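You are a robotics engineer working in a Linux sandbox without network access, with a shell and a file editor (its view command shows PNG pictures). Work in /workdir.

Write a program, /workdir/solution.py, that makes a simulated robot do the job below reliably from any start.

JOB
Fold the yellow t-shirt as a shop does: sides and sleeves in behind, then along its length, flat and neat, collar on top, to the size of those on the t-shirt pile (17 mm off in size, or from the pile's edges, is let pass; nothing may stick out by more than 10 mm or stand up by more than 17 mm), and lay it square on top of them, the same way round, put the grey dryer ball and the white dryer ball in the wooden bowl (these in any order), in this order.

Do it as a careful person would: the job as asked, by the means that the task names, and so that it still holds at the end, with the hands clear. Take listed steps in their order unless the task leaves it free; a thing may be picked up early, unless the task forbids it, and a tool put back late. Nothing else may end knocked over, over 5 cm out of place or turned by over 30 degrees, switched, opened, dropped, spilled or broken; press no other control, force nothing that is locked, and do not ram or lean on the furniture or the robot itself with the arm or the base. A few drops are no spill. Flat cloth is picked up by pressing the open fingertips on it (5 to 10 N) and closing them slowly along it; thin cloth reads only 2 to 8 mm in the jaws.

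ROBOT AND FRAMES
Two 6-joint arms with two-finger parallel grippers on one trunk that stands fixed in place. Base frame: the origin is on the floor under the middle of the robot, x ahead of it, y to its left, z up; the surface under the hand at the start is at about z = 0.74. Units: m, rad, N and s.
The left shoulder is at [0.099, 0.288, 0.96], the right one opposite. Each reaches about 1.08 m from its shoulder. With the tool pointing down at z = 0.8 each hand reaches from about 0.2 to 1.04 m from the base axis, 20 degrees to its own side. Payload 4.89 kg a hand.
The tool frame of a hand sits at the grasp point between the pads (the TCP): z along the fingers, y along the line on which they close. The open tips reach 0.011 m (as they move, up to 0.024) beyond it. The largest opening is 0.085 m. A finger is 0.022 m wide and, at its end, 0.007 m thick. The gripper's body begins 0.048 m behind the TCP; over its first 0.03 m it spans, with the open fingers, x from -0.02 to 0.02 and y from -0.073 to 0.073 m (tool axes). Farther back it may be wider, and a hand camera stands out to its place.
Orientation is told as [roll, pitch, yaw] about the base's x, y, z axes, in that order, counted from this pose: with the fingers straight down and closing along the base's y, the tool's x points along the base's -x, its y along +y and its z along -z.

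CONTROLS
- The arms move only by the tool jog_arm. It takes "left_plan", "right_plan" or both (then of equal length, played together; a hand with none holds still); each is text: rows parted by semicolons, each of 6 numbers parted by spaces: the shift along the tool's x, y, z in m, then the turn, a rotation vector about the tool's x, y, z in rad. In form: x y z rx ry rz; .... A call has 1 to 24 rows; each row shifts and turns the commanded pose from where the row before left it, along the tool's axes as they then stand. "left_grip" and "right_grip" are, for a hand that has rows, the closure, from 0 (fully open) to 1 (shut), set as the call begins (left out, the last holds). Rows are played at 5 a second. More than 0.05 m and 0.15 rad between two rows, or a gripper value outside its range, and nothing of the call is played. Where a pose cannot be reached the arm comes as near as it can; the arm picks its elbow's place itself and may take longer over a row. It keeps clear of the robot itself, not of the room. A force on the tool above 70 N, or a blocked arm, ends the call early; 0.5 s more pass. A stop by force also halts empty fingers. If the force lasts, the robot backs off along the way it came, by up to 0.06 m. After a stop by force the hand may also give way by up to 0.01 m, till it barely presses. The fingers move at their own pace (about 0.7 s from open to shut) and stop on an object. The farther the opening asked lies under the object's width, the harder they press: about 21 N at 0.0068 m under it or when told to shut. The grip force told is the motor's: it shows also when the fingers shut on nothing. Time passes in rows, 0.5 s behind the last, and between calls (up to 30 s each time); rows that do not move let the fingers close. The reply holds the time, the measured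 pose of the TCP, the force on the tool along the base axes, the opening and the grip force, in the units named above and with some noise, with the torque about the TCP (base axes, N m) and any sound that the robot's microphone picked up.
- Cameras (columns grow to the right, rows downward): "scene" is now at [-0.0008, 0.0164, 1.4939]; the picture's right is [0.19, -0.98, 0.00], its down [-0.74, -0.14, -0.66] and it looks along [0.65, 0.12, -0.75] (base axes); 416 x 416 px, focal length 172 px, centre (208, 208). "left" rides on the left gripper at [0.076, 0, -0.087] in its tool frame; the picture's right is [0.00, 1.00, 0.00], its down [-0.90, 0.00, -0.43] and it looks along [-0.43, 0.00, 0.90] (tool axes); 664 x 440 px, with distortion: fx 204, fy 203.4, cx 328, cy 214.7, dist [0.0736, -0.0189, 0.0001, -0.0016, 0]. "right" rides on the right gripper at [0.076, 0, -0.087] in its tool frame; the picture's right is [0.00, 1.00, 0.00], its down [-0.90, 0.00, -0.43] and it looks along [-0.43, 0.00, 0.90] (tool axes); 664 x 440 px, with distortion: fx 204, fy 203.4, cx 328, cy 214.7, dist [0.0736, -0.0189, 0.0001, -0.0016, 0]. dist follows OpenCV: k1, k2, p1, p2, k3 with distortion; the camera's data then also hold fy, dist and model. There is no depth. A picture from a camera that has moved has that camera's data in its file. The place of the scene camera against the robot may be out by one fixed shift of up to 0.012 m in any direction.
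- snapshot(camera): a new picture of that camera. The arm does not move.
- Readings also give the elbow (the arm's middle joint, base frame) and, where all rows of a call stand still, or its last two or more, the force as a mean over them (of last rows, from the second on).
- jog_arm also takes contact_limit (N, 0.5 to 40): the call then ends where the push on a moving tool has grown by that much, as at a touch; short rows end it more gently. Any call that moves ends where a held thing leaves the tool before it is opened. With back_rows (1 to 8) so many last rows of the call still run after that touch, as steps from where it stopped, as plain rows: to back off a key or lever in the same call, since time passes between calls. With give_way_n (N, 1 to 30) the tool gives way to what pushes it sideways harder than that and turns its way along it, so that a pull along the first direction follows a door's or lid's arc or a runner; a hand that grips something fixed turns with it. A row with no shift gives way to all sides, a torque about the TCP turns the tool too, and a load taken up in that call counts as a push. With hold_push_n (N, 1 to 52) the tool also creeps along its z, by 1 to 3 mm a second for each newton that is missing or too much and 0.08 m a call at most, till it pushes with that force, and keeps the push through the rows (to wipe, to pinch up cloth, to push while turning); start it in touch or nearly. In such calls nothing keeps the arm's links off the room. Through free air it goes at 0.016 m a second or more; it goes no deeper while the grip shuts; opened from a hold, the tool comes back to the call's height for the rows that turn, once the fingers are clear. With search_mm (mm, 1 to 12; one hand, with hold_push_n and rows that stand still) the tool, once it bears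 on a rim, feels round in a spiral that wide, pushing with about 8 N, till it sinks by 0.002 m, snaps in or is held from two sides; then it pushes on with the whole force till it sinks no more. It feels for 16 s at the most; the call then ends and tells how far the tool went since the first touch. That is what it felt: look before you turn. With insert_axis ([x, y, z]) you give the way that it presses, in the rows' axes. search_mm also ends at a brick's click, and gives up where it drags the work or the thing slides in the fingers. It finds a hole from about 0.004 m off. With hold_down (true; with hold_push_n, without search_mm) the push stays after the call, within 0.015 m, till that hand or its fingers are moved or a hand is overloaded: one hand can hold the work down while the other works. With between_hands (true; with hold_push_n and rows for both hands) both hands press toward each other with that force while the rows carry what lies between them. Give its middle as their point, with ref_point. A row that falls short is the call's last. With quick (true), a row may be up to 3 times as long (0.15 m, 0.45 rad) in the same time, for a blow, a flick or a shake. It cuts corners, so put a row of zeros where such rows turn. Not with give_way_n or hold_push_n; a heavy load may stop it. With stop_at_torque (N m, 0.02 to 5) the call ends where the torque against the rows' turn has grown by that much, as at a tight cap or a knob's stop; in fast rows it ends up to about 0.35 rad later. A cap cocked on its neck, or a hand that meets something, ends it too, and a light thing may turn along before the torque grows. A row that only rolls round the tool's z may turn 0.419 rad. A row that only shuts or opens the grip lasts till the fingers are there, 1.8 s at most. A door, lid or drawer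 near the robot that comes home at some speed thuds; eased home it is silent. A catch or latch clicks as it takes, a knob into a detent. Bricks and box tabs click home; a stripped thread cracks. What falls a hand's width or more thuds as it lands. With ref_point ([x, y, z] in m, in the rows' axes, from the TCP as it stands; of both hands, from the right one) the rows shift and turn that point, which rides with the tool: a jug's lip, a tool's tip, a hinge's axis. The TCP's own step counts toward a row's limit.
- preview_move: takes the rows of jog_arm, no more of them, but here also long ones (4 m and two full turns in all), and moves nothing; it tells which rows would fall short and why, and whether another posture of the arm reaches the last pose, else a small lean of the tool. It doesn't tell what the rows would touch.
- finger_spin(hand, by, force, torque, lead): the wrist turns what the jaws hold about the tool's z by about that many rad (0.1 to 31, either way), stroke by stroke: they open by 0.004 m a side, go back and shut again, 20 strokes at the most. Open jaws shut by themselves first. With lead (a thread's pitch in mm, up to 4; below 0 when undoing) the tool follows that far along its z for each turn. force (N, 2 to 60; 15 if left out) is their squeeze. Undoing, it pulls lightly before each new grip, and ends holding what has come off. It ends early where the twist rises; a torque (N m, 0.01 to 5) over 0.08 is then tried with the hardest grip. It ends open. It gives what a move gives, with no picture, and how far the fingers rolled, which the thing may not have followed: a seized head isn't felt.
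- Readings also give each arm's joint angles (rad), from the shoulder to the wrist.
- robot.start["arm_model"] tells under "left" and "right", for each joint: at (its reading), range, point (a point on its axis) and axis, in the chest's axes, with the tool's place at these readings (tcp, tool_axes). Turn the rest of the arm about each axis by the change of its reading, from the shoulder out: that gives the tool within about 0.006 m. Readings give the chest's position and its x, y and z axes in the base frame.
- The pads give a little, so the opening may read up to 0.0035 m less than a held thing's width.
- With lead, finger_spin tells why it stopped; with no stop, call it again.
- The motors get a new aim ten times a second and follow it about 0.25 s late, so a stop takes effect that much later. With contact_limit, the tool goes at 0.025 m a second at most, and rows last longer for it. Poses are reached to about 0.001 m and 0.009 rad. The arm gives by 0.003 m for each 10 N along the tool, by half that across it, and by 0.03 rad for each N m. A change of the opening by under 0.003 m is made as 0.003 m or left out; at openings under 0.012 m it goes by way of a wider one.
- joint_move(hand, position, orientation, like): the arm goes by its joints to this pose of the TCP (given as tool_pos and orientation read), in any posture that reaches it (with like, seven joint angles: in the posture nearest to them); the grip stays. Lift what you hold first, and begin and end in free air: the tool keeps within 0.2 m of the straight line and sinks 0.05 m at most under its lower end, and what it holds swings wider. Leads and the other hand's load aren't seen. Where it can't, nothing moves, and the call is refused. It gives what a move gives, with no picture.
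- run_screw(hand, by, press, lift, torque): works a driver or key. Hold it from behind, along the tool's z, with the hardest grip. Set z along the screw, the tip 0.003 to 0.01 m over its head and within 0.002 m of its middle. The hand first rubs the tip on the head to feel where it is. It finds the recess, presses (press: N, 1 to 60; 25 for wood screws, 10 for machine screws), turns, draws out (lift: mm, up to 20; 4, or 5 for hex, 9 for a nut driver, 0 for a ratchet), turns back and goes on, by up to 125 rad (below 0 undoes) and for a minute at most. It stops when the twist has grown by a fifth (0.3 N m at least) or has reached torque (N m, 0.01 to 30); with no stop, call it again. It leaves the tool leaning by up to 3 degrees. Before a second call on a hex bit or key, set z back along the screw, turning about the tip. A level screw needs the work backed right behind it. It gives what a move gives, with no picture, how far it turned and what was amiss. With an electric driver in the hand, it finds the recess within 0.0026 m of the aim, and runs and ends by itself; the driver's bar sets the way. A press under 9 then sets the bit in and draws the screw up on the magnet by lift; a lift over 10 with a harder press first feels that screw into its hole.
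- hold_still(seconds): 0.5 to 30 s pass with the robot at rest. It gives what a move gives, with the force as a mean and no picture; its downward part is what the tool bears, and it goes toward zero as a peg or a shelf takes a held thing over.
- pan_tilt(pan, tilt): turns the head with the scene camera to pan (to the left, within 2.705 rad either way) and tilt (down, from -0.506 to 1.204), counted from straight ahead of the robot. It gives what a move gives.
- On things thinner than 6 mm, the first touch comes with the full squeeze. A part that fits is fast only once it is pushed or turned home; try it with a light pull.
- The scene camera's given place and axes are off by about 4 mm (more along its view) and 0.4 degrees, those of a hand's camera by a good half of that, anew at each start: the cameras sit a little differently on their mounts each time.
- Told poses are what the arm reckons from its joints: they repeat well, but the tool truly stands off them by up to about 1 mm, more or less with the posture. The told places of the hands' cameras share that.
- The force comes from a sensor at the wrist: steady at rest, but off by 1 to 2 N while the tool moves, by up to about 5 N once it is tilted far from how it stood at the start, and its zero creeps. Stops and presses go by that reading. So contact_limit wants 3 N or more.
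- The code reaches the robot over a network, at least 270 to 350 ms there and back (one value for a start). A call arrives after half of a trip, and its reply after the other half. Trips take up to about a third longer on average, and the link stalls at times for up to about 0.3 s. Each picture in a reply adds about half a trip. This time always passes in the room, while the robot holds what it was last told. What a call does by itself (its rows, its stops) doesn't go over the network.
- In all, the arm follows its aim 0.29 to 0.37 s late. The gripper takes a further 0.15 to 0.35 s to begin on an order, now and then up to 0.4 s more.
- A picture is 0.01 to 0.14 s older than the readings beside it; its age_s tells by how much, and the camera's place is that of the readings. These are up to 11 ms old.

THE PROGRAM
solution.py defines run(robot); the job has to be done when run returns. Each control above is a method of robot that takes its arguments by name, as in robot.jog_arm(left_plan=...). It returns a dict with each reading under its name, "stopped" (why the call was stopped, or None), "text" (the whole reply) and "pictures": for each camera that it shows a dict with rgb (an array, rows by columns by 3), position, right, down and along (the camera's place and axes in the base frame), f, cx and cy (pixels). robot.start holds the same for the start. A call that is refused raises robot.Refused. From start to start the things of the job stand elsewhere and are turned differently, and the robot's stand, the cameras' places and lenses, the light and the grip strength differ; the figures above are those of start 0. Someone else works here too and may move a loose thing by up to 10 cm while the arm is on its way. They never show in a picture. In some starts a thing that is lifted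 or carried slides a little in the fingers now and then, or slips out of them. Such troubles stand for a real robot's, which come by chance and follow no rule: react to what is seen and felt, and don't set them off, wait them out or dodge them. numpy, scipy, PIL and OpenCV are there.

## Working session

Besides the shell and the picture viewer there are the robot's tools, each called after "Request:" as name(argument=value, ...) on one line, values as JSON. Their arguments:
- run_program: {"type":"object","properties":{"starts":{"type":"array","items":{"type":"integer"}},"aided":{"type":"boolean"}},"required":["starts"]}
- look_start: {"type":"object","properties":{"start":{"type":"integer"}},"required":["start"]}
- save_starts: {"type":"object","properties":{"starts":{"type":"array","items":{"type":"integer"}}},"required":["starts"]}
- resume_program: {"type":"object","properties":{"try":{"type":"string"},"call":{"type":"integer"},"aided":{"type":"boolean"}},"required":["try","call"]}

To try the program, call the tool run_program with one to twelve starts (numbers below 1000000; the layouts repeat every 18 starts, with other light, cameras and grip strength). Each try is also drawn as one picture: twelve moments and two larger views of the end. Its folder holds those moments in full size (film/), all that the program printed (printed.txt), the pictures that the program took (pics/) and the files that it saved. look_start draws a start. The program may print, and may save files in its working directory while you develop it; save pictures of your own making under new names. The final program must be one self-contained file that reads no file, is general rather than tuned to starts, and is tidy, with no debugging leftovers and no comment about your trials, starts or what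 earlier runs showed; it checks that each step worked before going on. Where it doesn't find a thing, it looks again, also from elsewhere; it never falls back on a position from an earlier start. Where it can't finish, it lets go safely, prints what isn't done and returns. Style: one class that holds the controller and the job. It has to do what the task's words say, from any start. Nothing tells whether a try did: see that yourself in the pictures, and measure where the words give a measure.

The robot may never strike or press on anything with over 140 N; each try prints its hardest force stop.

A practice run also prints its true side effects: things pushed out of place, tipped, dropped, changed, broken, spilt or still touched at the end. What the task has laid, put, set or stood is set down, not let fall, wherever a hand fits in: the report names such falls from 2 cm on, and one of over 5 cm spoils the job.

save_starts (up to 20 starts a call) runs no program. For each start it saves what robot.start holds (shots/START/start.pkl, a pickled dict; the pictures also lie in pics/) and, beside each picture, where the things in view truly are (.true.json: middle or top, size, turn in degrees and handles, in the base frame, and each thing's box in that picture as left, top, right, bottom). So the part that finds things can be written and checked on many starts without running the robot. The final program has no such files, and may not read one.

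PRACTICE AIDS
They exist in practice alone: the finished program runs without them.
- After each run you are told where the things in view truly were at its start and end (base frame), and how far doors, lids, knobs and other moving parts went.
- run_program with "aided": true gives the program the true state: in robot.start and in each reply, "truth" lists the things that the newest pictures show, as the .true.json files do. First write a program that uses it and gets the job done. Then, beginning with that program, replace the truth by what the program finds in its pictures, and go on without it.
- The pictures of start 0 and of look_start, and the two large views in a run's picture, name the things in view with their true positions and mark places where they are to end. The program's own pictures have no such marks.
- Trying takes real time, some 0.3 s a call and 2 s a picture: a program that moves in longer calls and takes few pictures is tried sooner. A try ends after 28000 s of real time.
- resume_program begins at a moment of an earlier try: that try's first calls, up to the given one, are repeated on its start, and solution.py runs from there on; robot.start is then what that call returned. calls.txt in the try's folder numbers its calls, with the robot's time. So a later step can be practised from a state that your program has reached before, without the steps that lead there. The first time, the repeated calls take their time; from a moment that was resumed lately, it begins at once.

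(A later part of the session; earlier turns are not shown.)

```bash
cd /workdir; ls; wc -l src/*; cat build.sh; cat src/a_head.py
```

```text
__pycache__
arm.py
body.py
build.sh
cal.py
chk.py
dbg.py
dbg2.py
dbg3.py
dbg4.py
endpics.py
fitdev.py
fits.py
hdev.py
hue.py
lastpics.py
layouts.py
lg.sh
lib.py
mock.py
mont.py
old
ortho.py
pairs.py
pics
runs
shots
solution.py
src
st2.py
stages.py
start0
stereo.py
t1.py
t2.py
t3.py
thingsdev.py
tint.py
tr.py
v
  176 src/a_head.py
  311 src/b_control.py
  208 src/c_cloth.py
  151 src/c_things.py
  190 src/d_spread.py
  170 src/e_fold.py
  123 src/f_balls.py
   60 src/g_job.py
   15 src/p_probe.py
    2 src/x_layouts.py
   39 src/y_base.py
   32 src/y_exp.py
    4 src/z_run.py
 1481 total
#!/bin/bash
# build.sh [dev file]
cd /workdir/src
if [ -n "$1" ]; then tail="y_base.py $1.py"; else tail=z_run.py; fi
cat a_head.py b_control.py c_things.py c_cloth.py d_spread.py e_fold.py f_balls.py g_job.py $tail > ../solution.py
python3 -m py_compile ../solution.py
"""Fold the yellow t-shirt, lay it on the pile, and put the two dryer balls in the bowl."""
import contextlib
import itertools
from collections import namedtuple
from types import SimpleNamespace

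import cv2
import numpy as np
from scipy.spatial import cKDTree
from scipy.spatial.transform import Rotation

HANDS = ('left', 'right')
UP = np.array([0.0, 0.0, 1.0])
AHEAD, LEFT = np.array([1.0, 0.0]), np.array([0.0, 1.0])
TOOL_DOWN = np.diag([-1.0, 1.0, -1.0])
TIP = 0.024             # the shut fingertips lie this far beyond the TCP
JAW = 0.085             # largest opening
GATHER = 0.04           # opening with which cloth is pinched up
CELL = 0.0015           # pixel size of the top views
TABLE_DEPTH = 0.76
SHIRT_HEIGHT, PILE_HEIGHT, PILE_HALF = 0.021, 0.042, np.array([0.1145, 0.0945])
PACKET = np.array([0.223, 0.184])       # length and width of a folded shirt
STRIP_WIDTH = 0.171     # between the lines over which the sides are folded
PRINT_TO_NECK = 0.165   # from the middle of the shirt's print to its neck points
SLACKS = (0.0, 0.001, 0.002, 0.004, 0.01)       # by which the checks of the shirt ease, for each go
BOWL_HEIGHT, BOWL_RADIUS, BOWL_FLOOR = 0.046, 0.071, 0.006
BALLS, BALL_RADIUS = ('first ball', 'second ball'), 0.025
BALL_GRIP, BALL_LOOSE = 0.04, 0.06      # openings that hold a ball and that let it go
BALL_DEPTH = 0.007      # a held ball's middle lies this far beyond the TCP
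RAISE = np.array([0, 0, 0.11, 0, 0, 0])     # from a pose at a ball to the one over it

# One half of the flat shirt's outline, as (across from the middle, up from the hem).
HEM, ARMPIT, CUFF_LOW, CUFF_TOP = (0.156, 0.0), (0.157, 0.272), (0.203, 0.268), (0.247, 0.350)
SHOULDER, NECK_POINT = (0.135, 0.408), (0.052, 0.452)
LENGTH = NECK_POINT[1]
HALF_PATTERN = np.array([HEM, ARMPIT, CUFF_LOW, CUFF_TOP, SHOULDER, (0.066, 0.438), NECK_POINT, (0.028, 0.436)])


def dot(a, b):
    return (a * b).sum(-1)


def norm(v):
    return np.linalg.norm(v, axis=-1)


def unit(v):
    v = np.asarray(v, float)
    return v / np.maximum(norm(v), 1e-9)[..., None]


def left_of(v):
    """A plane vector turned a quarter turn anticlockwise."""
    return np.stack([-v[..., 1], v[..., 0]], -1)


def angle_of(v):
    return np.arctan2(v[..., 1], v[..., 0])


def heading(angle):
    return np.stack([np.cos(angle), np.sin(angle)], -1)


def wrapped(angle, period=2 * np.pi):
    return (angle + period / 2) % period - period / 2


def resampled(loop, step):
    """Evenly spaced points round a closed polygon, anticlockwise, and their outward normals."""
    loop = np.asarray(loop, float)
    if dot(left_of(loop), np.roll(loop, -1, 0)).sum() < 0:
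        loop = loop[::-1]
    loop = np.vstack([loop, loop[:1]])
    run = np.r_[0, np.cumsum(norm(np.diff(loop, axis=0)))]
    at = np.linspace(0, run[-1], max(int(run[-1] / step), 8), endpoint=False)
    points = np.c_[np.interp(at, run, loop[:, 0]), np.interp(at, run, loop[:, 1])]
    return points, -left_of(unit(np.roll(points, -2, 0) - np.roll(points, 2, 0)))


def capsule_gap(first, second):
    """Least distance between two sets of capsules (one end, other end, radius), for each pose."""
    p, d = first[0][:, :, None], (first[1] - first[0])[:, :, None]
    q, e = second[0][:, None], (second[1] - second[0])[:, None]
    r = p - q
    a, b, c, f, g = dot(d, d) + 1e-9, dot(d, e), dot(d, r), dot(e, r), dot(e, e) + 1e-9
    s = np.clip((b * f - c * g) / np.maximum(a * g - b * b, 1e-12), 0, 1)
    t = np.clip((b * s + f) / g, 0, 1)
    s = np.clip((b * t - c) / a, 0, 1)
    return (norm(r + s[..., None] * d - t[..., None] * e) - first[2][:, None] - second[2]).min((1, 2))


def project(picture, points):
    """Pixel places of points in a picture; far outside it for those the lens cannot show."""
    offset = np.asarray(points, float) - picture['position']
    depth = offset @ picture['along']
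    x, y = (offset @ picture[axis] / np.maximum(depth, 1e-3) for axis in ('right', 'down'))
    r2 = x * x + y * y
    k1, k2, p1, p2, k3 = picture['dist'] if picture.get('dist') is not None else np.zeros(5)
    gain = 1 + r2 * (k1 + r2 * (k2 + r2 * k3))
    column = (x * gain + 2 * p1 * x * y + p2 * (r2 + 2 * x * x)) * picture['f'] + picture['cx'] - 0.5
    row = (y * gain + p1 * (r2 + 2 * y * y) + 2 * p2 * x * y) * picture.get('fy', picture['f']) + picture['cy'] - 0.5
    return np.where(((depth > 0.01) & (r2 < 4.2))[..., None], np.stack([column, row], -1), -1e4)


def sample(field, picture, points):
    """A picture's field at a table of points; NaN where they are out of view or behind the fingers."""
    column, row = project(picture, points).astype(np.float32).transpose(2, 0, 1)
    clear = (column > 0) & (column < field.shape[1] - 1) & (row > 0) & (row < picture['cy'] + 0.16 * picture['f'])
    values = cv2.remap(field.astype(np.float32), column, row, cv2.INTER_LINEAR)
    values[~clear] = np.nan
    return values


def warmth(picture):
    """How much redder than blue each pixel is, which light and shade hardly change."""
    level = np.log(cv2.GaussianBlur(picture['rgb'].astype(np.float32), (0, 0), 0.8) + 4)
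    return level[..., 0] - level[..., 2]


def hsv(picture):
    return cv2.split(cv2.cvtColor(cv2.GaussianBlur(picture['rgb'], (0, 0), 0.7), cv2.COLOR_RGB2HSV))


def yellow(picture):
    hue, saturation, value = hsv(picture)
    return (hue >= 20) & (hue <= 38) & (saturation > 95) & (value > 50)


def grain(picture):
    """A picture's fine texture, brought to the same strength everywhere."""
    level = np.log(picture['rgb'].mean(2, dtype=np.float32) + 5)
    fine = cv2.GaussianBlur(level, (0, 0), 0.7) - cv2.GaussianBlur(level, (0, 0), 1.8)
    return fine / np.sqrt(cv2.GaussianBlur(fine ** 2, (0, 0), 2) + 1e-6)


def level_grid(low, high, step, z):
    """Points on a level rectangle, in rows along x and columns along y."""
    xs, ys = (np.arange(a, b, step) for a, b in zip(low, high))
    return np.stack(np.meshgrid(xs, ys, [z], indexing='ij'), -1)[:, :, 0]


def ring(middle, radius, count=8):
    """Points on a circle round one place, or round each of several."""
    return (np.atleast_2d(middle)[:, None] + radius * heading(np.arange(count) * 2 * np.pi / count)).reshape(-1, 2)


def distance_to(thing, points):
    """How far points in the table's plane lie outside a thing."""
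    offset = (points - thing.middle) @ np.array([thing.axis, left_of(thing.axis)]).T
    return norm(np.maximum(np.abs(offset) - thing.half, 0)) - thing.radius


def box_corners(thing):
    return thing.middle + ([[1, 1], [1, -1], [-1, -1], [-1, 1]] * thing.half) @ [thing.axis, left_of(thing.axis)]


# A hand's pose is (x, y, height of the fingertips' lowest corner, yaw, lean x, lean y); the lean
# points to the side to which the wrist is tipped and is as long as the angle.
LEANS = np.vstack([np.zeros((1, 2))] + [size * heading(np.arange(12) * np.pi / 6)
                                        for size in (0.12, 0.25, 0.4, 0.55, 0.7, 0.85, 1.0, 1.2, 1.4)])
# A straight move: goals by hand, length of a row, the fingers' opening, still rows at its end,
# and whether the goals must be met as given or may be leant to bring them within reach.
Leg = namedtuple('Leg', 'goals step opening rest exact', defaults=(0, False))
# A pinch: where, the line on which the fingers close, and the hand's lean.
Pinch = namedtuple('Pinch', 'point across lean', defaults=(np.zeros(2),))
# A station of pinched cloth: a point for each pinch, height over the table (for all or for each),
# turn and lean since the pinch, and then as for a leg.
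Station = namedtuple('Station', 'points height turn lean step opening rest',
                     defaults=(0.0, np.zeros(2), 0.045, 0.0, 0))
# Something on the table: a box with rounded sides.
Thing = namedtuple('Thing', 'middle axis half radius top')


class Halted(Exception):
    """A step could not be carried out."""
```

```bash
cd /workdir; cat src/b_control.py
```

```text
class ShirtJob:
    """Drives both arms and their cameras, and does the job with them."""

    def __init__(self, robot):
        self.robot, self.reply = robot, robot.start
        self.table = 0.74
        self.bounds = np.array([[0.2, -0.9], [0.95, 0.3]])      # of the table; cautious till it is seen
        self.things, self.homes, self.work_zones = {}, {}, []
        self.spread_place = self.fold_place = None
        self.failures, self.slack = 0, 0.0
        self.arms = {hand: self.read_arm(hand) for hand in HANDS}
        self.opening = dict.fromkeys(HANDS, JAW)
        self.aim, self.frame = dict.fromkeys(HANDS, np.zeros(6)), {}
        self.take_measured_poses()
        self.pattern, self.pattern_normals = resampled(np.vstack([HALF_PATTERN, HALF_PATTERN[::-1] * [-1, 1]]), 0.003)
        grid = np.stack(np.meshgrid(np.arange(-120, 121), np.arange(-45, 196), indexing='ij'), -1) * 0.004
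        self.nearest_in_pattern = cKDTree(self.pattern).query(grid)[1]

    # ---- Model of the arms ----

    def read_arm(self, hand):
        """Link lengths of an arm, and the place and axes of its camera in the tool frame."""
        start = self.robot.start
        model, picture = start['arm_model'][hand], start['pictures'][hand]
        point, axis = np.add(model['point'], start['chest position']), np.array(model['axis'])
        tcp, axes = self.measured_frame(hand)
        return SimpleNamespace(
            base=point[0], offset=(point[6] - point[0]) @ axis[1], link=abs((point[6] - point[5]) @ axis[5]),
            upper=norm(np.cross(point[3] - point[1], axis[1])), fore=norm(np.cross(point[4] - point[3], axis[1])),
            tool=abs((np.add(model['tcp'], start['chest position']) - point[5]) @ axis[6]),
            camera=(picture['position'] - tcp) @ axes,
            camera_axes=np.array([picture[name] for name in ('right', 'down', 'along')]) @ axes)

    @staticmethod
    def fingertip(opening):
        """An outer corner of a fingertip, in the tool frame."""
        return [0.011, opening / 2 + 0.007, np.interp(opening, [0.025, 0.042, 0.059, JAW], [TIP, 0.022, 0.019, 0.0107])]

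    def finger_drop(self, axes, opening):
        """How far the fingertips' lowest corner lies below the TCP."""
        return np.abs(axes[..., 2, :]) @ self.fingertip(opening)

    def frames(self, poses, opening):
        """TCP positions and tool axes of poses."""
        poses = np.atleast_2d(poses)
        lean = Rotation.from_rotvec(np.c_[left_of(poses[:, 4:]), np.zeros(len(poses))])
        axes = (lean * Rotation.from_rotvec(poses[:, 3:4] * UP)).as_matrix() @ TOOL_DOWN
        return np.c_[poses[:, :2] - TIP * axes[:, :2, 2], poses[:, 2] + self.finger_drop(axes, opening)], axes

    def measured_frame(self, hand):
        axes = Rotation.from_euler('xyz', self.reply[hand + '_orientation']).as_matrix() @ TOOL_DOWN
        return np.array(self.reply[hand + '_tool_pos'], float), axes

    def take_measured_poses(self):
        for hand in HANDS:
            tcp, axes = self.frame[hand] = self.measured_frame(hand)
            lean = -unit(axes[:2, 2]) * np.arccos(min(-axes[2, 2], 1.0))
            yaw = angle_of(Rotation.from_rotvec([*left_of(-lean), 0]).apply(-axes[:, 0]))
            yaw = self.aim[hand][3] + wrapped(yaw - self.aim[hand][3])
            self.aim[hand] = np.r_[tcp[:2] + TIP * axes[:2, 2], tcp[2] - self.finger_drop(axes, self.opening[hand]),
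                                   yaw, lean]

    def posture(self, hand, poses, opening):
        """For each pose: the least margin to the arm's limits and the room, and the arm's capsules."""
        arm, poses = self.arms[hand], np.atleast_2d(poses)
        tcp, axes = self.frames(poses, opening)
        x, y, z = axes.transpose(2, 0, 1)
        wrist = tcp - arm.tool * z
        out = (wrist - arm.base)[:, :2]
        swing = angle_of(out) - np.arcsin(arm.offset / np.maximum(norm(out), abs(arm.offset) + 1e-6))
        along = np.c_[heading(swing), np.zeros(len(poses))]
        beside = np.cross(UP, along)
        link = unit(np.cross(z, beside))
        knee = wrist - arm.link * link
        fore_end = knee - arm.offset * beside
        far, high = dot(fore_end - arm.base, along), fore_end[:, 2] - arm.base[2]
        span = np.hypot(far, high)
        lift = np.arctan2(high, far) + np.arccos(
            np.clip((arm.upper ** 2 + span ** 2 - arm.fore ** 2) / (2 * arm.upper * span), -1, 1))
        elbow = arm.base + arm.upper * (np.cos(lift)[:, None] * along + np.sin(lift)[:, None] * UP)
        roll = np.arctan2(dot(np.cross(link, x), z), -dot(link, x))
        inner, base = arm.offset * beside, np.broadcast_to(arm.base, tcp.shape)
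        capsules = (
            np.stack([wrist - 0.02 * z, tcp - 0.05 * z, tcp - 0.065 * z - 0.05 * y, tcp - 0.095 * z, knee,
                      fore_end - 0.15 * inner, elbow, elbow, base + inner, base - 0.15 * UP], 1),
            np.stack([tcp - 0.11 * z, tcp + 0.01 * z, tcp - 0.065 * z + 0.05 * y, tcp + 0.08 * x - 0.095 * z, wrist,
                      knee, fore_end, elbow + 1.2 * inner, elbow + inner, base], 1),
            np.array([0.048, 0.025, 0.025, 0.03, 0.048, 0.048, 0.05, 0.09, 0.09, 0.10]))
        own_hand, shoulder = ([capsules[0][:, part], capsules[1][:, part], capsules[2][part]] for part in (slice(5), slice(8, 10)))
        stand = norm(np.maximum(own_hand[1][..., ::2] - [0.17, 0.80], 0)) - own_hand[2]
        walls = self.bounds[1] + [-0.01, 0.3] - np.maximum(capsules[0], capsules[1])[..., :2] - capsules[2][:, None]
        margins = [arm.upper + arm.fore - span - 0.012, capsule_gap(own_hand, shoulder) - 0.012, stand.min(1) - 0.015,
                   0.1 * (2.85 - np.abs(roll)), 2.0 - np.abs(poses[:, 3] - swing - roll),
                   0.1 * (0.9 - np.abs(dot(z, beside))), 1.6 - norm(poses[:, 4:]), walls.min((1, 2)),
                   self.room_margin(tcp, axes, opening, np.stack([wrist, knee, fore_end], 1))]
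        return np.min(margins, 0), capsules

    def room_margin(self, tcp, axes, opening, joints):
        """How far a hand and its wrist joints stay off the table and the things on it."""
        quarter = np.array([self.fingertip(opening), [0.011, opening / 2 + 0.018, -0.015],
                            [0.02, 0.052 + opening / 4, -0.048], [0.03, 0.072, -0.078], [0.04, 0.04, -0.12]])
        hull = np.vstack([(quarter[:, None] * [[1, 1, 1], [1, -1, 1], [-1, 1, 1], [-1, -1, 1]]).reshape(-1, 3),
                          [[0.1, 0.025, -0.07], [0.1, -0.025, -0.07]]])
        points = np.concatenate([tcp[:, None] + hull @ axes.transpose(0, 2, 1), joints], 1)
        above = np.r_[np.full(8, -0.012), np.full(14, 0.005), np.full(3, 0.06)]
        aside = np.r_[np.zeros(22), np.full(3, 0.06)]
        margin = points[..., 2] - self.table - above
        for thing in self.things.values():
            beside = distance_to(thing, points[..., :2]) - aside
            margin = np.minimum(margin, np.maximum(beside, points[..., 2] - thing.top - above))
        return margin.min(1)

    # ---- Planning ----

    def settle(self, wanted, before, opening, leant=None, leans=None):
        """The least further leans that make the wanted poses possible for both arms at once."""
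        options = []
        for hand in HANDS:
            extra = np.zeros((1, 2)) if hand not in wanted else leans[hand] if leans else LEANS
            poses = wanted.get(hand, before[hand]) + np.c_[np.zeros((len(extra), 4)), extra]
            margin, capsules = self.posture(hand, poses, opening)
            cost = dot(extra, extra) + (0.5 * norm(extra - leant[hand]) ** 2 if leant and hand in wanted else 0)
            options.append((poses, np.where((margin > 0.004) | (hand not in wanted), cost, np.inf), capsules))
        (left, left_cost, left_parts), (right, right_cost, right_parts) = options
        total = left_cost[:, None] + right_cost
        order = np.argsort(total, axis=None)[:min(np.isfinite(total).sum(), 2500)]
        for batch in np.split(order, [1, 40, 300, 1000]):
            i, j = np.unravel_index(batch, total.shape)
            apart = capsule_gap((left_parts[0][i], left_parts[1][i], left_parts[2]),
                                (right_parts[0][j], right_parts[1][j], right_parts[2])) > 0.02
            if apart.any():
                i, j = i[apart][0], j[apart][0]
                return {'left': left[i], 'right': right[j]}, total[i, j]
        return None, np.inf

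    def plan(self, legs, start):
        """Rows of poses for each leg, and a cost for the leaning they need; (None, inf) if impossible."""
        now, wanted, leant = dict(start), dict(start), dict.fromkeys(HANDS, np.zeros(2))
        planned, cost = [], 0.0
        for leg in legs:
            change = {hand: goal - wanted[hand] for hand, goal in leg.goals.items()}
            parts = int(max(norm(c[:3]) + 0.15 * norm(c[3:]) for c in change.values()) / 0.12) + 1
            keys = [now]
            for part in range(1, parts + 1):
                on_way = {hand: wanted[hand] + change[hand] * part / parts for hand in change}
                if leg.exact and part == parts:
                    key = {**now, **on_way}
                else:
                    key, extra = self.settle(on_way, now, leg.opening, leant)
                    if key is None:
                        return None, np.inf
                    cost += extra / parts
                leant.update({hand: (key[hand] - on_way[hand])[4:] for hand in change})
                keys.append(key)
            wanted.update(leg.goals)
            now = keys[-1]
            rows = self.rows_through(keys, leg)
            if not self.is_clear(rows, leg, keys[0]):
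                return None, np.inf
            planned.append((rows, leg.opening))
        return planned, cost

    @staticmethod
    def rows_through(keys, leg):
        """Evenly timed poses along a line of key poses, for the hands that the leg moves."""
        lines = {hand: np.array([key[hand] for key in keys]) for hand in leg.goals}
        turn_per_row = np.clip(3 * leg.step, 0.13, 0.38)
        steps = [np.diff(line, axis=0) for line in lines.values()]
        times = np.max([np.maximum(norm(s[:, :3]) / leg.step, norm(s[:, 3:]) / turn_per_row) for s in steps], 0)
        times = np.r_[0, np.cumsum(times + 1e-6)]
        count = int(np.ceil(times[-1]))
        at = np.r_[np.arange(1, count + 1) / count, np.ones(leg.rest)] * times[-1]
        return {hand: np.stack([np.interp(at, times, column) for column in line.T], 1) for hand, line in lines.items()}

    def is_clear(self, rows, leg, start):
        """Whether rows keep within the limits, or at least get no worse than the pose they begin at."""
        count = len(next(iter(rows.values())))
        capsules = []
        for hand in HANDS:
            poses = np.vstack([start[hand], rows.get(hand, np.tile(start[hand], (count, 1)))])
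            margin, parts = self.posture(hand, poses, leg.opening)
            if margin[1:].min() < min(-0.006, margin[0] - 0.002):
                return False
            capsules.append(parts)
        gaps = capsule_gap(*capsules)
        return gaps[1:].min() >= min(0.008, gaps[0] - 0.002)

    def parked(self, hand, places):
        """A wanted pose on the hand's own side of some places, out of the other's way and view."""
        side, places = np.sign(self.arms[hand].base[1]), np.atleast_2d(places)
        y = side * np.clip((side * places[:, 1]).max() + 0.5, 0.15, min(0.65, (side * self.bounds[:, 1]).max() - 0.1))
        return np.array([np.clip(places[:, 0].min(), 0.45, 0.6), y, self.table + 0.25, 0, 0, 0])

    def route(self, goals, opening):
        """A plan that takes the hands through free air to these poses, or None."""
        def raised(poses):
            return {hand: np.r_[pose[:2], max(pose[2], self.table + 0.2), pose[3:]] for hand, pose in poses.items()}

        def legs(*stops):
            return [Leg(stop, 0.12, opening, 0, all(stop[hand] is goals.get(hand) for hand in stop)) for stop in stops]

        home = {hand: np.r_[0.5, self.arms[hand].base[1], self.table + 0.3, 0, 0, 0] for hand in goals}
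        ways = [legs(goals), legs(raised({hand: self.aim[hand] for hand in goals}), raised(goals), goals)]
        for order in itertools.permutations(goals):
            ways.append(legs(*[{hand: goals[hand]} for hand in order]))
        ways.append(legs(home, raised(goals), goals))
        for order in itertools.permutations(goals):
            ways.append(legs(home, *[stop for hand in order for stop in (raised({hand: goals[hand]}), {hand: goals[hand]})]))
        return next(filter(None, (self.plan(way, self.aim)[0] for way in ways)), None)

    # ---- Moving ----

    def play(self, planned, **options):
        """Play planned legs, as few calls as the rows and openings allow. Raises Halted at a stop."""
        for opening, group in itertools.groupby(planned, key=lambda leg: leg[1]):
            group = [rows for rows, _ in group]
            lines = {hand: [self.aim[hand]] for hand in HANDS if any(hand in rows for rows in group)}
            for rows in group:
                count = len(next(iter(rows.values())))
                for hand, line in lines.items():
                    line.extend(rows.get(hand, [line[-1]] * count))
            total = len(next(iter(lines.values()))) - 1
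            for chunk in np.array_split(np.arange(1, total + 1), -(-total // 24)):
                self.jog({hand: np.array(line)[chunk] for hand, line in lines.items()}, opening, options)

    def jog(self, rows, opening, options):
        arguments = dict(options)
        for hand, poses in rows.items():
            tcp, axes = self.frames(poses, opening)
            tcp, axes = np.vstack([self.frame[hand][0], tcp]), np.concatenate([self.frame[hand][1][None], axes])
            back = axes[:-1].transpose(0, 2, 1)
            shifts = (back @ np.diff(tcp, axis=0)[..., None])[..., 0]
            turns = Rotation.from_matrix(back @ axes[1:]).as_rotvec()
            arguments[hand + '_plan'] = '; '.join(' '.join('%.5f' % v for v in row) for row in np.c_[shifts, turns])
            if norm(shifts).max() > 0.0495 or norm(turns).max() > 0.149:
                arguments['quick'] = True
            if opening != self.opening[hand]:
                arguments[hand + '_grip'] = self.closure(opening)
            self.aim[hand], self.frame[hand], self.opening[hand] = poses[-1], (tcp[-1], axes[-1]), opening
        self.reply = self.robot.jog_arm(**arguments)
        if self.reply['stopped'] or 'short by' in self.reply['text']:
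            self.take_measured_poses()
            raise Halted(self.reply['stopped'] or 'a pose was out of reach')

    def travel(self, goals, opening):
        """Take hands through free air to poses and let them come to rest. False if there is no way."""
        way = goals and self.route(goals, opening)
        if way:
            self.play(way + [({hand: pose[None] for hand, pose in goals.items()}, opening)])
        return bool(way)

    def reach(self, hand, pose, opening):
        """Take one hand to a pose, with the other hand parked out of its way. False if there is no way."""
        other = HANDS[hand == 'left']
        goals = self.settle({other: self.parked(other, pose[:2])}, {**self.aim, hand: pose}, opening)[0]
        return self.travel(goals, opening)

    @staticmethod
    def closure(opening):
        return float(np.clip(1 - opening / JAW, 0, 1))

    def shift(self, hands, by, step, opening, rest=0, **options):
        """Move hands straight by a shift (one for all, or one for each hand), as they are turned."""
        goals = {hand: self.aim[hand] + np.r_[by[hand] if isinstance(by, dict) else by, 0, 0, 0] for hand in hands}
        self.play([(self.rows_through([self.aim, goals], Leg(goals, step, opening, rest)), opening)], **options)

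    def push_up(self, hand):
        return self.reply[hand + '_wrist_force'][2]

    # ---- Looking ----

    def turned_poses(self, yaws, opening):
        """Poses at the origin for these yaws and all moderate leans, with their TCPs and tool axes."""
        poses = np.array([np.r_[0, 0, 0, yaw, lean] for yaw in yaws for lean in LEANS[:61]])
        return poses, *self.frames(poses, opening)

    def view_poses(self, hand, region, opening):
        """Poses from which a hand's camera sees all points of a region clear of its fingers, with their costs."""
        arm = self.arms[hand]
        middle = np.r_[(region.min(0) + region.max(0)) / 2, self.table]
        turns, tcp, axes = self.turned_poses(np.arange(-8, 9) * np.pi / 8, opening)
        camera_axes = arm.camera_axes @ axes.transpose(0, 2, 1)
        sight = unit(camera_axes[:, 2] - 0.33 * camera_axes[:, 1])
        found = []
        for distance in np.arange(0.24, 0.8, 0.04):
            camera = middle - distance * sight
            seen = (np.c_[region, np.full(len(region), self.table)] - camera[:, None]) @ camera_axes.transpose(0, 2, 1)
            across, down = seen[..., 0] / seen[..., 2], seen[..., 1] / seen[..., 2]
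            good = (np.abs(across) < 1.2) & (down > -0.96) & (down < (0.13 if opening == JAW else -0.03)) & (seen[..., 2] > 0)
            poses = np.c_[camera - axes @ arm.camera - tcp, turns[:, 3:]]
            cost = distance + 0.8 * norm(sight[:, :2]) ** 2 + 0.03 * np.abs(poses[:, 3] - self.aim[hand][3])
            found.append(np.c_[poses, cost][good.all(1) & (poses[:, 2] > self.table + 0.13)])
        found = np.vstack(found)
        found = found[np.argsort(found[:, 6])[:2500]]
        return found[self.posture(hand, found[:, :6], opening)[0] > 0.01] if len(found) else found

    def look(self, region, hands=HANDS, opening=JAW):
        """Take a picture of a region of the table, with the other hand out of the way."""
        region = cv2.convexHull(np.float32(region))[:, 0].astype(float)
        on_left = region[:, 1].mean() > self.bounds[:, 1].mean() + 0.2
        options = [(option[6] + 0.3 * ((hand == 'left') != on_left), hand, option[:6])
                   for hand in hands for option in self.view_poses(hand, region, opening)[:60:4]]
        for _, hand, pose in sorted(options, key=lambda option: option[0]):
            if self.reach(hand, pose, opening):
                return self.picture(hand)
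        raise Halted('no camera can be brought over the place')

    def picture(self, hand):
        return dict(self.robot.snapshot(camera=hand)['pictures'][hand], hand=hand)
```

```bash
cd /workdir; cat src/c_things.py
```

```text
    # ---- Seeing the table and the things on it ----

    def find_table(self):
        """Find the table's edges, from high above: its top is bluer than all round it."""
        grid = level_grid((0.05, -1.4), (1.1, 1.2), 0.005, self.table)
        ahead = (grid[..., 0] > 0.58) & (np.abs(grid[..., 1] + 0.1) < 0.35)
        for x, y in ((0.45, -0.05), (0.55, -0.15), (0.4, -0.2)):
            wanted = {hand: np.r_[x, y + aside, self.table + 0.5, 0, 0, 0] for hand, aside in zip(HANDS, (0.3, -0.3))}
            if not self.travel(self.settle(wanted, self.aim, JAW)[0], JAW):
                continue
            views = [sample(warmth(picture), picture, grid) for picture in map(self.picture, HANDS)]
            view = np.where(grid[..., 1] > y, *[view - np.nanmedian(view[ahead]) for view in views])
            mask = cv2.morphologyEx(np.uint8(np.abs(view) < 0.11), cv2.MORPH_OPEN, np.ones((7, 7), np.uint8))
            rows = mask.sum(1) > 150
            xs, ys = grid[rows, 0, 0], grid[0, mask[rows].sum(0) > 16, 1]
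            if len(xs) > 20:
                self.bounds = np.array([[xs[0] - 0.005, ys[0]], [xs[0] + TABLE_DEPTH - 0.005, ys[-1]]])
                return
        raise Halted('the table is not in sight')

    def scan(self):
        """Pictures that cover the table, in ever more and closer strips, each with its strip's middle."""
        (front, right), (_, left) = self.bounds
        for count in (2, 3, 4):
            width = (left - right - 0.2) / count
            for middle in np.c_[np.full(count, front + 0.3), left - 0.1 - width * (np.arange(count) + 0.5)]:
                yield self.look(middle + [[1, 1], [1, -1], [-1, -1], [-1, 1]] * np.array([0.27, width / 2])), middle

    def survey(self, names, ball_count):
        """Scan the table till these things and so many loose balls are found; returns the shirt's outline."""
        finders = dict(pile=self.pile_in, bowl=self.bowl_in, shirt=self.shirt_in)
        found, balls = {}, []
        for picture, middle in self.scan():
            for name in names:
                thing = finders[name](picture, middle, 0.5)
                if thing and (name not in found or name == 'shirt' and thing.area > found[name].area):
                    found[name] = thing
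            balls += [ball for ball in self.balls_in(picture, middle, 0.45)
                      if all(norm(ball.middle - other.middle) > 0.035 for other in balls)]
            if len(found) == len(names) and len(balls) >= ball_count:
                shirt = found.pop('shirt', None)
                kept = {name: thing for name, thing in self.things.items() if name not in BALLS}
                self.things = kept | found | dict(zip(BALLS, balls))
                return shirt
        raise Halted('not all things of the job are in sight')

    def patch(self, picture, mask, middle, half, height):
        """The largest patch of a picture's mask, as seen on a level over the table; None if there is none."""
        grid = level_grid(np.subtract(middle, half), np.add(middle, half), CELL, self.table + height)
        view = sample(mask, picture, grid)
        mask = cv2.morphologyEx(np.uint8(view > 0.5), cv2.MORPH_OPEN, np.ones((3, 3), np.uint8))
        loop = max(cv2.findContours(mask, cv2.RETR_EXTERNAL, cv2.CHAIN_APPROX_NONE)[0], key=cv2.contourArea, default=None)
        if loop is None or cv2.contourArea(loop) * CELL ** 2 < 0.004:
            return None
        inside = cv2.drawContours(np.zeros_like(mask), [loop], -1, 1, -1)
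        points = grid[loop[:, 0, 1], loop[:, 0, 0], :2]
        edge, normals = resampled(np.mean([np.roll(points, k, 0) for k in range(-2, 3)], 0), 0.003)
        return SimpleNamespace(
            edge=edge, normals=normals, area=inside.sum() * CELL ** 2, middle=grid[inside > 0, :2].mean(0), picture=picture,
            points=grid[inside > 0], whole=np.isfinite(view[cv2.dilate(inside, np.ones((5, 5), np.uint8)) > 0]).all())

    def warmth_over_table(self, picture):
        """The warmth of a picture's pixels, counted from that of the table's top."""
        field = warmth(picture)
        table = sample(field, picture, level_grid(*self.bounds, 0.01, self.table))
        return field - np.median(table[np.abs(table) < 0.45])

    def blue(self, picture):
        hue = hsv(picture)[0]
        return (hue > 98) & (hue < 120) & (self.warmth_over_table(picture) < -0.33)

    def pile_in(self, picture, middle, half):
        """The pile with the blue shirt on top, its axis toward the collar, or None."""
        top = self.patch(picture, self.blue(picture), middle, half, PILE_HEIGHT - 0.006)
        if top is None or not top.whole or not 0.75 < top.area / (4 * PILE_HALF.prod()) < 1.35:
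            return None
        _, size, turn = cv2.minAreaRect(np.float32(top.edge))
        axis = heading(np.radians(turn + 90 * (size[1] > size[0])))
        u, v = np.array([axis, left_of(axis)]) @ (top.edge - top.middle).T
        sides = [np.polyfit(u[part], v[part], 1)[0] for part in ((np.abs(u) < 0.075) & (side * v > 0) for side in (1, -1))]
        waviness = [np.std(u[(np.abs(v) < 0.075) & (side * u > 0)]) for side in (1, -1)]
        axis = heading(angle_of(axis) + np.mean(sides)) * np.sign(waviness[0] - waviness[1])
        axes = np.array([axis, left_of(axis)])
        centre = np.percentile(top.edge @ axes.T, [1, 99], axis=0).mean(0) @ axes
        return Thing(centre, axis, PILE_HALF, 0.0, self.table + PILE_HEIGHT)

    def laden_pile_in(self, picture, middle, half):
        """The pile as the folded yellow shirt on it shows it, or None."""
        pile, shirt = self.things['pile'], self.shirt_in(picture, middle, half)
        if shirt is None or not shirt.whole or abs(shirt.area / PACKET.prod() - 1) > 0.2 or distance_to(pile, shirt.middle) > 0:
            return None
        box = self.box_of(shirt, pile.axis)[0]
        return pile._replace(middle=box.middle, axis=box.axis)

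    def discs(self, picture, middle, half, height, radius, contrast):
        """Places of round things on the table, clearest first.

        contrast rates the warmth just inside and outside their edge. That is a level circle at this
        height or, where the height is the radius, the edge of a ball, which faces the camera.
        """
        field = self.warmth_over_table(picture)

        def contrasts(centres, band):
            normal = unit(centres - picture['position']) if height == radius else np.tile(UP, (len(centres), 1))
            first = unit(np.cross(normal, [1.0, 0, 0]))
            spokes = ring([0, 0], radius, 16) @ np.stack([first, np.cross(normal, first)], 1)
            inner, outer = (sample(field, picture, centres[:, None] + spokes * size) for size in (1 - band, 1 + band))
            return np.nan_to_num(contrast(inner, outer), nan=-1.0)

        low, high = np.clip([np.subtract(middle, half), np.add(middle, half)], self.bounds[0], self.bounds[1] - [0.1, 0])
        centres = level_grid(low, high + radius / 4, radius / 4, self.table + height).reshape(-1, 3)
        scores, found = np.sort(contrasts(centres, 0.35), 1)[:, 3], []
        while scores.max() > 0.05 and len(found) < 3:
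            centre, score = centres[scores.argmax()], scores.max()
            scores[norm(centres - centre) < 1.5 * radius] = -1
            near = centre + level_grid((-0.4, -0.4), (0.41, 0.41), 0.04, 0).reshape(-1, 3) * radius
            fit = np.clip(contrasts(near, 0.12), 0, 1.5 * score).mean(1)
            found.append(near[fit >= 0.97 * fit.max(), :2].mean(0))
        return found

    def bowl_in(self, picture, middle, half):
        """The bowl, a brown disc far warmer in colour than the table, or None."""
        for place in self.discs(picture, middle, half, BOWL_HEIGHT - 0.004, BOWL_RADIUS, lambda inner, outer: inner - outer - 0.25):
            inside = np.c_[ring(place, 0.057, 16), np.full(16, self.table + BOWL_HEIGHT)]
            if 6 < np.median(sample(hsv(picture)[0], picture, inside[None])) < 19:
                return Thing(place, AHEAD, np.zeros(2), BOWL_RADIUS + 0.003, self.table + BOWL_HEIGHT + 0.002)
        return None

    def balls_in(self, picture, middle, half, in_bowl=False):
        """The dryer balls on the table or in the bowl: discs of an even colour, a little warmer than the table's."""
        def contrast(inner, outer):
            low, usual, high = np.sort(inner, 1)[:, [3, 8, 12]].T
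            ground = np.sort(outer, 1)[:, 8] > 0.6 if in_bowl else np.sort(np.abs(outer), 1)[:, 9] < 0.15
            like = ground & (usual > 0.07) & (usual < 0.55) & (high - low < 0.25)
            return np.where(like[:, None], np.abs(inner - outer) if in_bowl else inner - outer, 0)

        return [Thing(place, AHEAD, np.zeros(2), BALL_RADIUS + 0.004, self.table + 2 * BALL_RADIUS + 0.005)
                for place in self.discs(picture, middle, half, BALL_RADIUS, BALL_RADIUS, contrast)]

    def see(self, name, radius, **how):
        """Look closely at the pile or the bowl, farther round if it is not there, and note where it is."""
        middle = self.things[name].middle
        for around in (radius, radius + 0.12):
            picture = self.look(ring(middle, around), **how)
            for finder in (self.pile_in, self.laden_pile_in) if name == 'pile' else (self.bowl_in,):
                thing = finder(picture, middle, around + 0.1)
                if thing:
                    self.things[name] = thing
                    return picture
        raise Halted('the %s is not where it was' % name)
```

```bash
cd /workdir; cat src/c_cloth.py
```

```text
    # ---- Seeing the shirt ----

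    def shirt_in(self, picture, middle, half=0.5):
        """The yellow shirt's outline in a picture, with the middle of its red print if that shows; or None."""
        height = self.surface(middle) + (0.015 if self.surface(middle) else 0.005)
        shirt = self.patch(picture, yellow(picture), middle, half, height)
        if shirt:
            hue, saturation, value = hsv(picture)
            points = shirt.points[::4]
            red = sample(((hue < 11) | (hue > 172)) & (saturation > 110) & (value > 70), picture, points[None])[0] > 0.5
            shirt.print = points[red, :2].mean(0) if red.sum() * 4 * CELL ** 2 > 0.0006 else None
        return shirt

    def see_shirt(self, expected, margin=0.025):
        """The shirt's whole outline, looked for round the expected points, and then farther out."""
        for _ in range(4):
            region = ring(expected, margin)
            shirt = self.shirt_in(self.look(region), region.mean(0))
            if shirt and shirt.whole:
                return shirt
            expected, margin = (shirt.edge[::4], 0.07) if shirt else (expected, margin + 0.06)
        raise Halted('the yellow t-shirt is not in sight')

    @staticmethod
    def corners(edge, reach=8):
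        """Indices of an outline's convex corners, and the directions in which they point."""
        back, forth = unit(edge - np.roll(edge, reach, 0)), unit(np.roll(edge, -reach, 0) - edge)
        bend = np.arctan2(dot(left_of(back), forth), dot(back, forth))
        peak = (bend > min(0.5, bend.max() - 1e-6)) & (bend >= np.max([np.roll(bend, k) for k in range(-reach, reach + 1)], 0))
        return np.flatnonzero(peak), unit(back - forth)[peak]

    def fit_pattern(self, shirt):
        """Lay the flat shirt's pattern, a little sheared if need be, on as much of the outline as it matches.

        Adds place (pattern point -> table), score (about the matched length) and miss (for each pattern point).
        """
        maps = []
        for (i, own), (j, its), extra in itertools.product(zip(*self.corners(shirt.edge)), zip(*self.corners(self.pattern)),
                                                           (-0.4, -0.13, 0.13, 0.4)):
            x = heading(angle_of(its) - angle_of(own) + extra)
            turn = np.array([x, left_of(x)])
            maps.append(np.vstack([turn, self.pattern[j] - (shirt.edge[i] - shirt.middle) @ turn]))
        maps, normals = np.array(maps), shirt.normals[::3]
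        points = np.c_[shirt.edge[::3] - shirt.middle, np.ones(len(normals))]
        for width in np.r_[np.geomspace(0.04, 0.01, 12), np.full(4, 0.01)]:
            at = points @ maps
            cell = np.clip(np.rint(at / 0.004).astype(int) + [120, 45], 0, 240)
            near = self.nearest_in_pattern[cell[..., 0], cell[..., 1]]
            off, way = at - self.pattern[near], self.pattern_normals[near]
            weight = np.exp(-dot(off, off) / width ** 2) * (dot(normals @ maps[:, :2], way) > 0.75)
            x = unit(maps[:, 0] - left_of(maps[:, 1]))
            strain = (maps[:, :2] - np.stack([x, left_of(x)], 1)).reshape(-1, 4)
            score = 0.009 * (weight.sum(1) - 2 * (dot(off, way) > 0.025).sum(1)) - 2 * dot(strain, strain)
            slopes = (points[:, :, None] * way[:, :, None]).reshape(len(maps), -1, 6)
            weighted = (slopes * weight[..., None]).transpose(0, 2, 1)
            pull = weighted @ dot(off, way)[..., None] + 0.03 * np.c_[strain, np.zeros((len(maps), 2))][..., None]
            maps = maps - np.linalg.solve(weighted @ slopes + np.diag([0.03] * 4 + [0.3] * 2), pull).reshape(-1, 3, 2)
            maps = maps[np.argsort(-score)[:max(len(maps) * 4 // 5, 4)]]
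        back, origin = np.linalg.inv(maps[0, :2]), maps[0, 2]
        shirt.place = lambda point: shirt.middle + (np.asarray(point) - origin) @ back
        shirt.score, shirt.across, shirt.along = score.max(), unit(back[0]), unit(back[1])
        shirt.miss = cKDTree(shirt.edge).query(shirt.place(self.pattern))[0]
        return shirt

    def shows(self, shirt, point, radius=0.05):
        """The share of the pattern round one of its points that the outline matches."""
        return (shirt.miss[norm(self.pattern - point) < radius] < 0.012).mean()

    @staticmethod
    def edge_along(shirt, point, way):
        """The place nearest to a point where the outline crosses the line from it along a direction."""
        offset = shirt.edge - point
        rank = np.abs(offset @ left_of(way)) + 0.02 * np.abs(offset @ way) + (shirt.normals @ way < 0.1)
        return point + way * (offset[rank.argmin()] @ way)

    def tip_pinch(self, shirt, index):
        """A pinch just inside a tip of the outline, closing across it; deeper in after pinches that failed."""
        tip, depth = shirt.edge[index], 0.02 + 0.012 * (self.failures % 3)
        inward = unit(shirt.edge[norm(shirt.edge - tip) < 0.04].mean(0) - tip - 0.002 * shirt.normals[index])
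        return Pinch(tip + depth * inward, left_of(inward))

    # ---- Handling cloth ----

    def plan_handling(self, pinches, stations, opening):
        """The best choice of hands and wrist turns for pinching cloth and taking it along stations."""
        best = None
        for hands, flips in itertools.product(itertools.permutations(HANDS, len(pinches)),
                                              itertools.product((0, np.pi), repeat=len(pinches))):
            wanted, leans = {}, {}
            for hand, pinch, flip in zip(hands, pinches, flips):
                outward = angle_of(pinch.point - self.arms[hand].base[:2])
                yaw = outward + wrapped(angle_of(pinch.across) - np.pi / 2 + flip - outward)
                wanted[hand] = np.r_[pinch.point, self.table + self.surface(pinch.point), yaw, pinch.lean]
                leans[hand] = np.arange(-7, 8)[:, None] * 0.1 * left_of(pinch.across)
            for hand in set(HANDS) - set(hands):
                wanted[hand], leans[hand] = self.parked(hand, np.vstack([s.points for s in stations])), LEANS
            down, cost = self.settle(wanted, self.aim, opening, leans=leans)
            if down is None:
                continue
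            cost = 4 * cost + 0.01 * sum(abs(wanted[hand][3] - self.aim[hand][3]) for hand in hands)
            cost += sum(max(-np.sign(self.arms[hand].base[1]) * down[hand][1] - 0.1, 0) for hand in hands)
            if cost > (best.cost if best else 1e3):
                continue
            legs = [Leg({hand: np.r_[point, self.table + height, down[hand][3] + s.turn,
                                     down[hand][4:] @ [heading(s.turn), left_of(heading(s.turn))] + s.lean]
                         for hand, point, height in zip(hands, s.points, np.broadcast_to(s.height, len(hands)))},
                        s.step, s.opening, s.rest) for s in stations]
            carry, extra = self.plan(legs, down)
            if cost + extra >= (best.cost if best else 1e3):
                continue
            over = self.settle({hand: down[hand] + [0, 0, 0.09, 0, 0, 0] for hand in hands}, down, opening)[0]
            way = over and self.route(over, opening)
            descent = way and self.plan([Leg({hand: down[hand] + [0, 0, 0.02, 0, 0, 0] for hand in hands},
                                             0.045, opening, 2, True)], over)[0]
            if descent:
                best = SimpleNamespace(cost=cost + extra, hands=hands, approach=way + descent, carry=carry, opening=opening)
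        return best

    def best_handling(self, options, opening=GATHER):
        """The best of some options (drawback, pinches, stations), which come by rising drawback; None if none will do."""
        best = None
        for drawback, pinches, stations in options:
            if best and best.cost < drawback + 1.0:
                break
            handling = self.plan_handling(pinches, stations, opening)
            if handling and (best is None or handling.cost + drawback < best.cost):
                best, best.cost = handling, handling.cost + drawback
        return best

    def surface(self, point):
        """Height over the table of what cloth lies on at a point."""
        pile = self.things.get('pile')
        return PILE_HEIGHT if pile and distance_to(pile, point) <= 0 else 0.0

    def pinch_up(self, handling):
        """Press the open fingertips on the cloth and shut them along it."""
        hands, opening = handling.hands, handling.opening
        self.play(handling.approach)
        zero = {hand: self.push_up(hand) for hand in hands}
        floor = {hand: self.aim[hand][2] - 0.0212 for hand in hands}

        def toward(push):
            """The shifts that bring the hands to this push, short of pressing on what the cloth lies on."""
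            return {hand: [0, 0, max((self.push_up(hand) - zero[hand] - push) * 0.0003, floor[hand] - self.aim[hand][2])]
                    for hand in hands}

        self.shift(hands, [0, 0, -0.0195], 0.01, opening, rest=2)
        for _ in range(6):
            if all(-0.0011 < by[2] < 0.0016 for by in toward(6.5).values()):
                break
            self.shift(hands, toward(6.5), 0.01, opening, rest=2)
        self.shift(hands, toward(9), 0.007, 0.0, rest=3)
        if min(self.reply[hand + '_grip_width'] for hand in hands) < 0.0012:
            raise Halted('the fingers shut on nothing')

    def handle(self, handling):
        """Pinch, carry and let go as planned. False if there is no plan or the cloth had to be put down."""
        if handling is None:
            return False
        try:
            self.pinch_up(handling)
            self.play(handling.carry)
            self.failures = 0
            return True
        except Halted as reason:
            self.failures += 1
            print('Handling the shirt was broken off:', reason)
            self.put_down()
            return False

    def put_down(self):
        """Lower whatever the hands hold to what lies below, let go and lift the hands clear."""
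        holding = [hand for hand in HANDS if self.opening[hand] == 0]
        low = [hand for hand in HANDS if hand in holding or self.aim[hand][2] < self.table + 0.1]
        for hands, height, opening in ((holding, 0.03, 0.0), (holding, 0.03, GATHER), (low, 0.14, GATHER)):
            goals = {hand: np.r_[self.aim[hand][:2], self.table + self.surface(self.aim[hand][:2]) + height, self.aim[hand][3:]]
                     for hand in hands}
            try:
                self.play(goals and self.plan([Leg(goals, 0.045, opening, 2)], self.aim)[0] or [])
            except Halted:
                continue

    @staticmethod
    def lay_stations(held, ends, way, length, drag=0.06, tilt=0.4, surface=0.0, turn=0.0):
        """Stations that lift cloth till it hangs free and lay it out behind the hands as they go one way."""
        held, ends = np.asarray(held), np.asarray(ends)
        spread, end_spread = held - held.mean(0), ends - ends.mean(0)
        if len(held) > 1:
            turn = wrapped(angle_of(end_spread[0]) - angle_of(spread[0]))
        hang = ends.mean(0) - way * (length + drag)

        def on_way(share):
            size = norm(spread) + share * (norm(end_spread) - norm(spread))
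            return held.mean(0) + share * (hang - held.mean(0)) + size[:, None] * heading(angle_of(spread) + share * turn)

        top = surface + length + 0.015
        return [Station(held, 0.04 + surface), Station(on_way(0.25), 0.75 * top, 0.25 * turn, step=0.06),
                Station(on_way(0.6), top, 0.6 * turn, step=0.06), Station(on_way(1.0), top, turn, step=0.06, rest=2),
                Station(ends - 0.05 * way, surface + 0.045, turn, tilt * way),
                Station(ends, surface + 0.004, turn, tilt * way, 0.03)]

    @staticmethod
    def leave_stations(last, way, opening=0.024, back=0.035, rise=0.004):
        """Stations that open the fingers and draw them off the cloth's edge, which they stroke flat."""
        last = last._replace(opening=opening, step=0.02)
        clear = last._replace(points=last.points + back * way, height=last.height + rise)
        return [last._replace(rest=2), clear, clear._replace(height=last.height + 0.1, step=0.045)]
```

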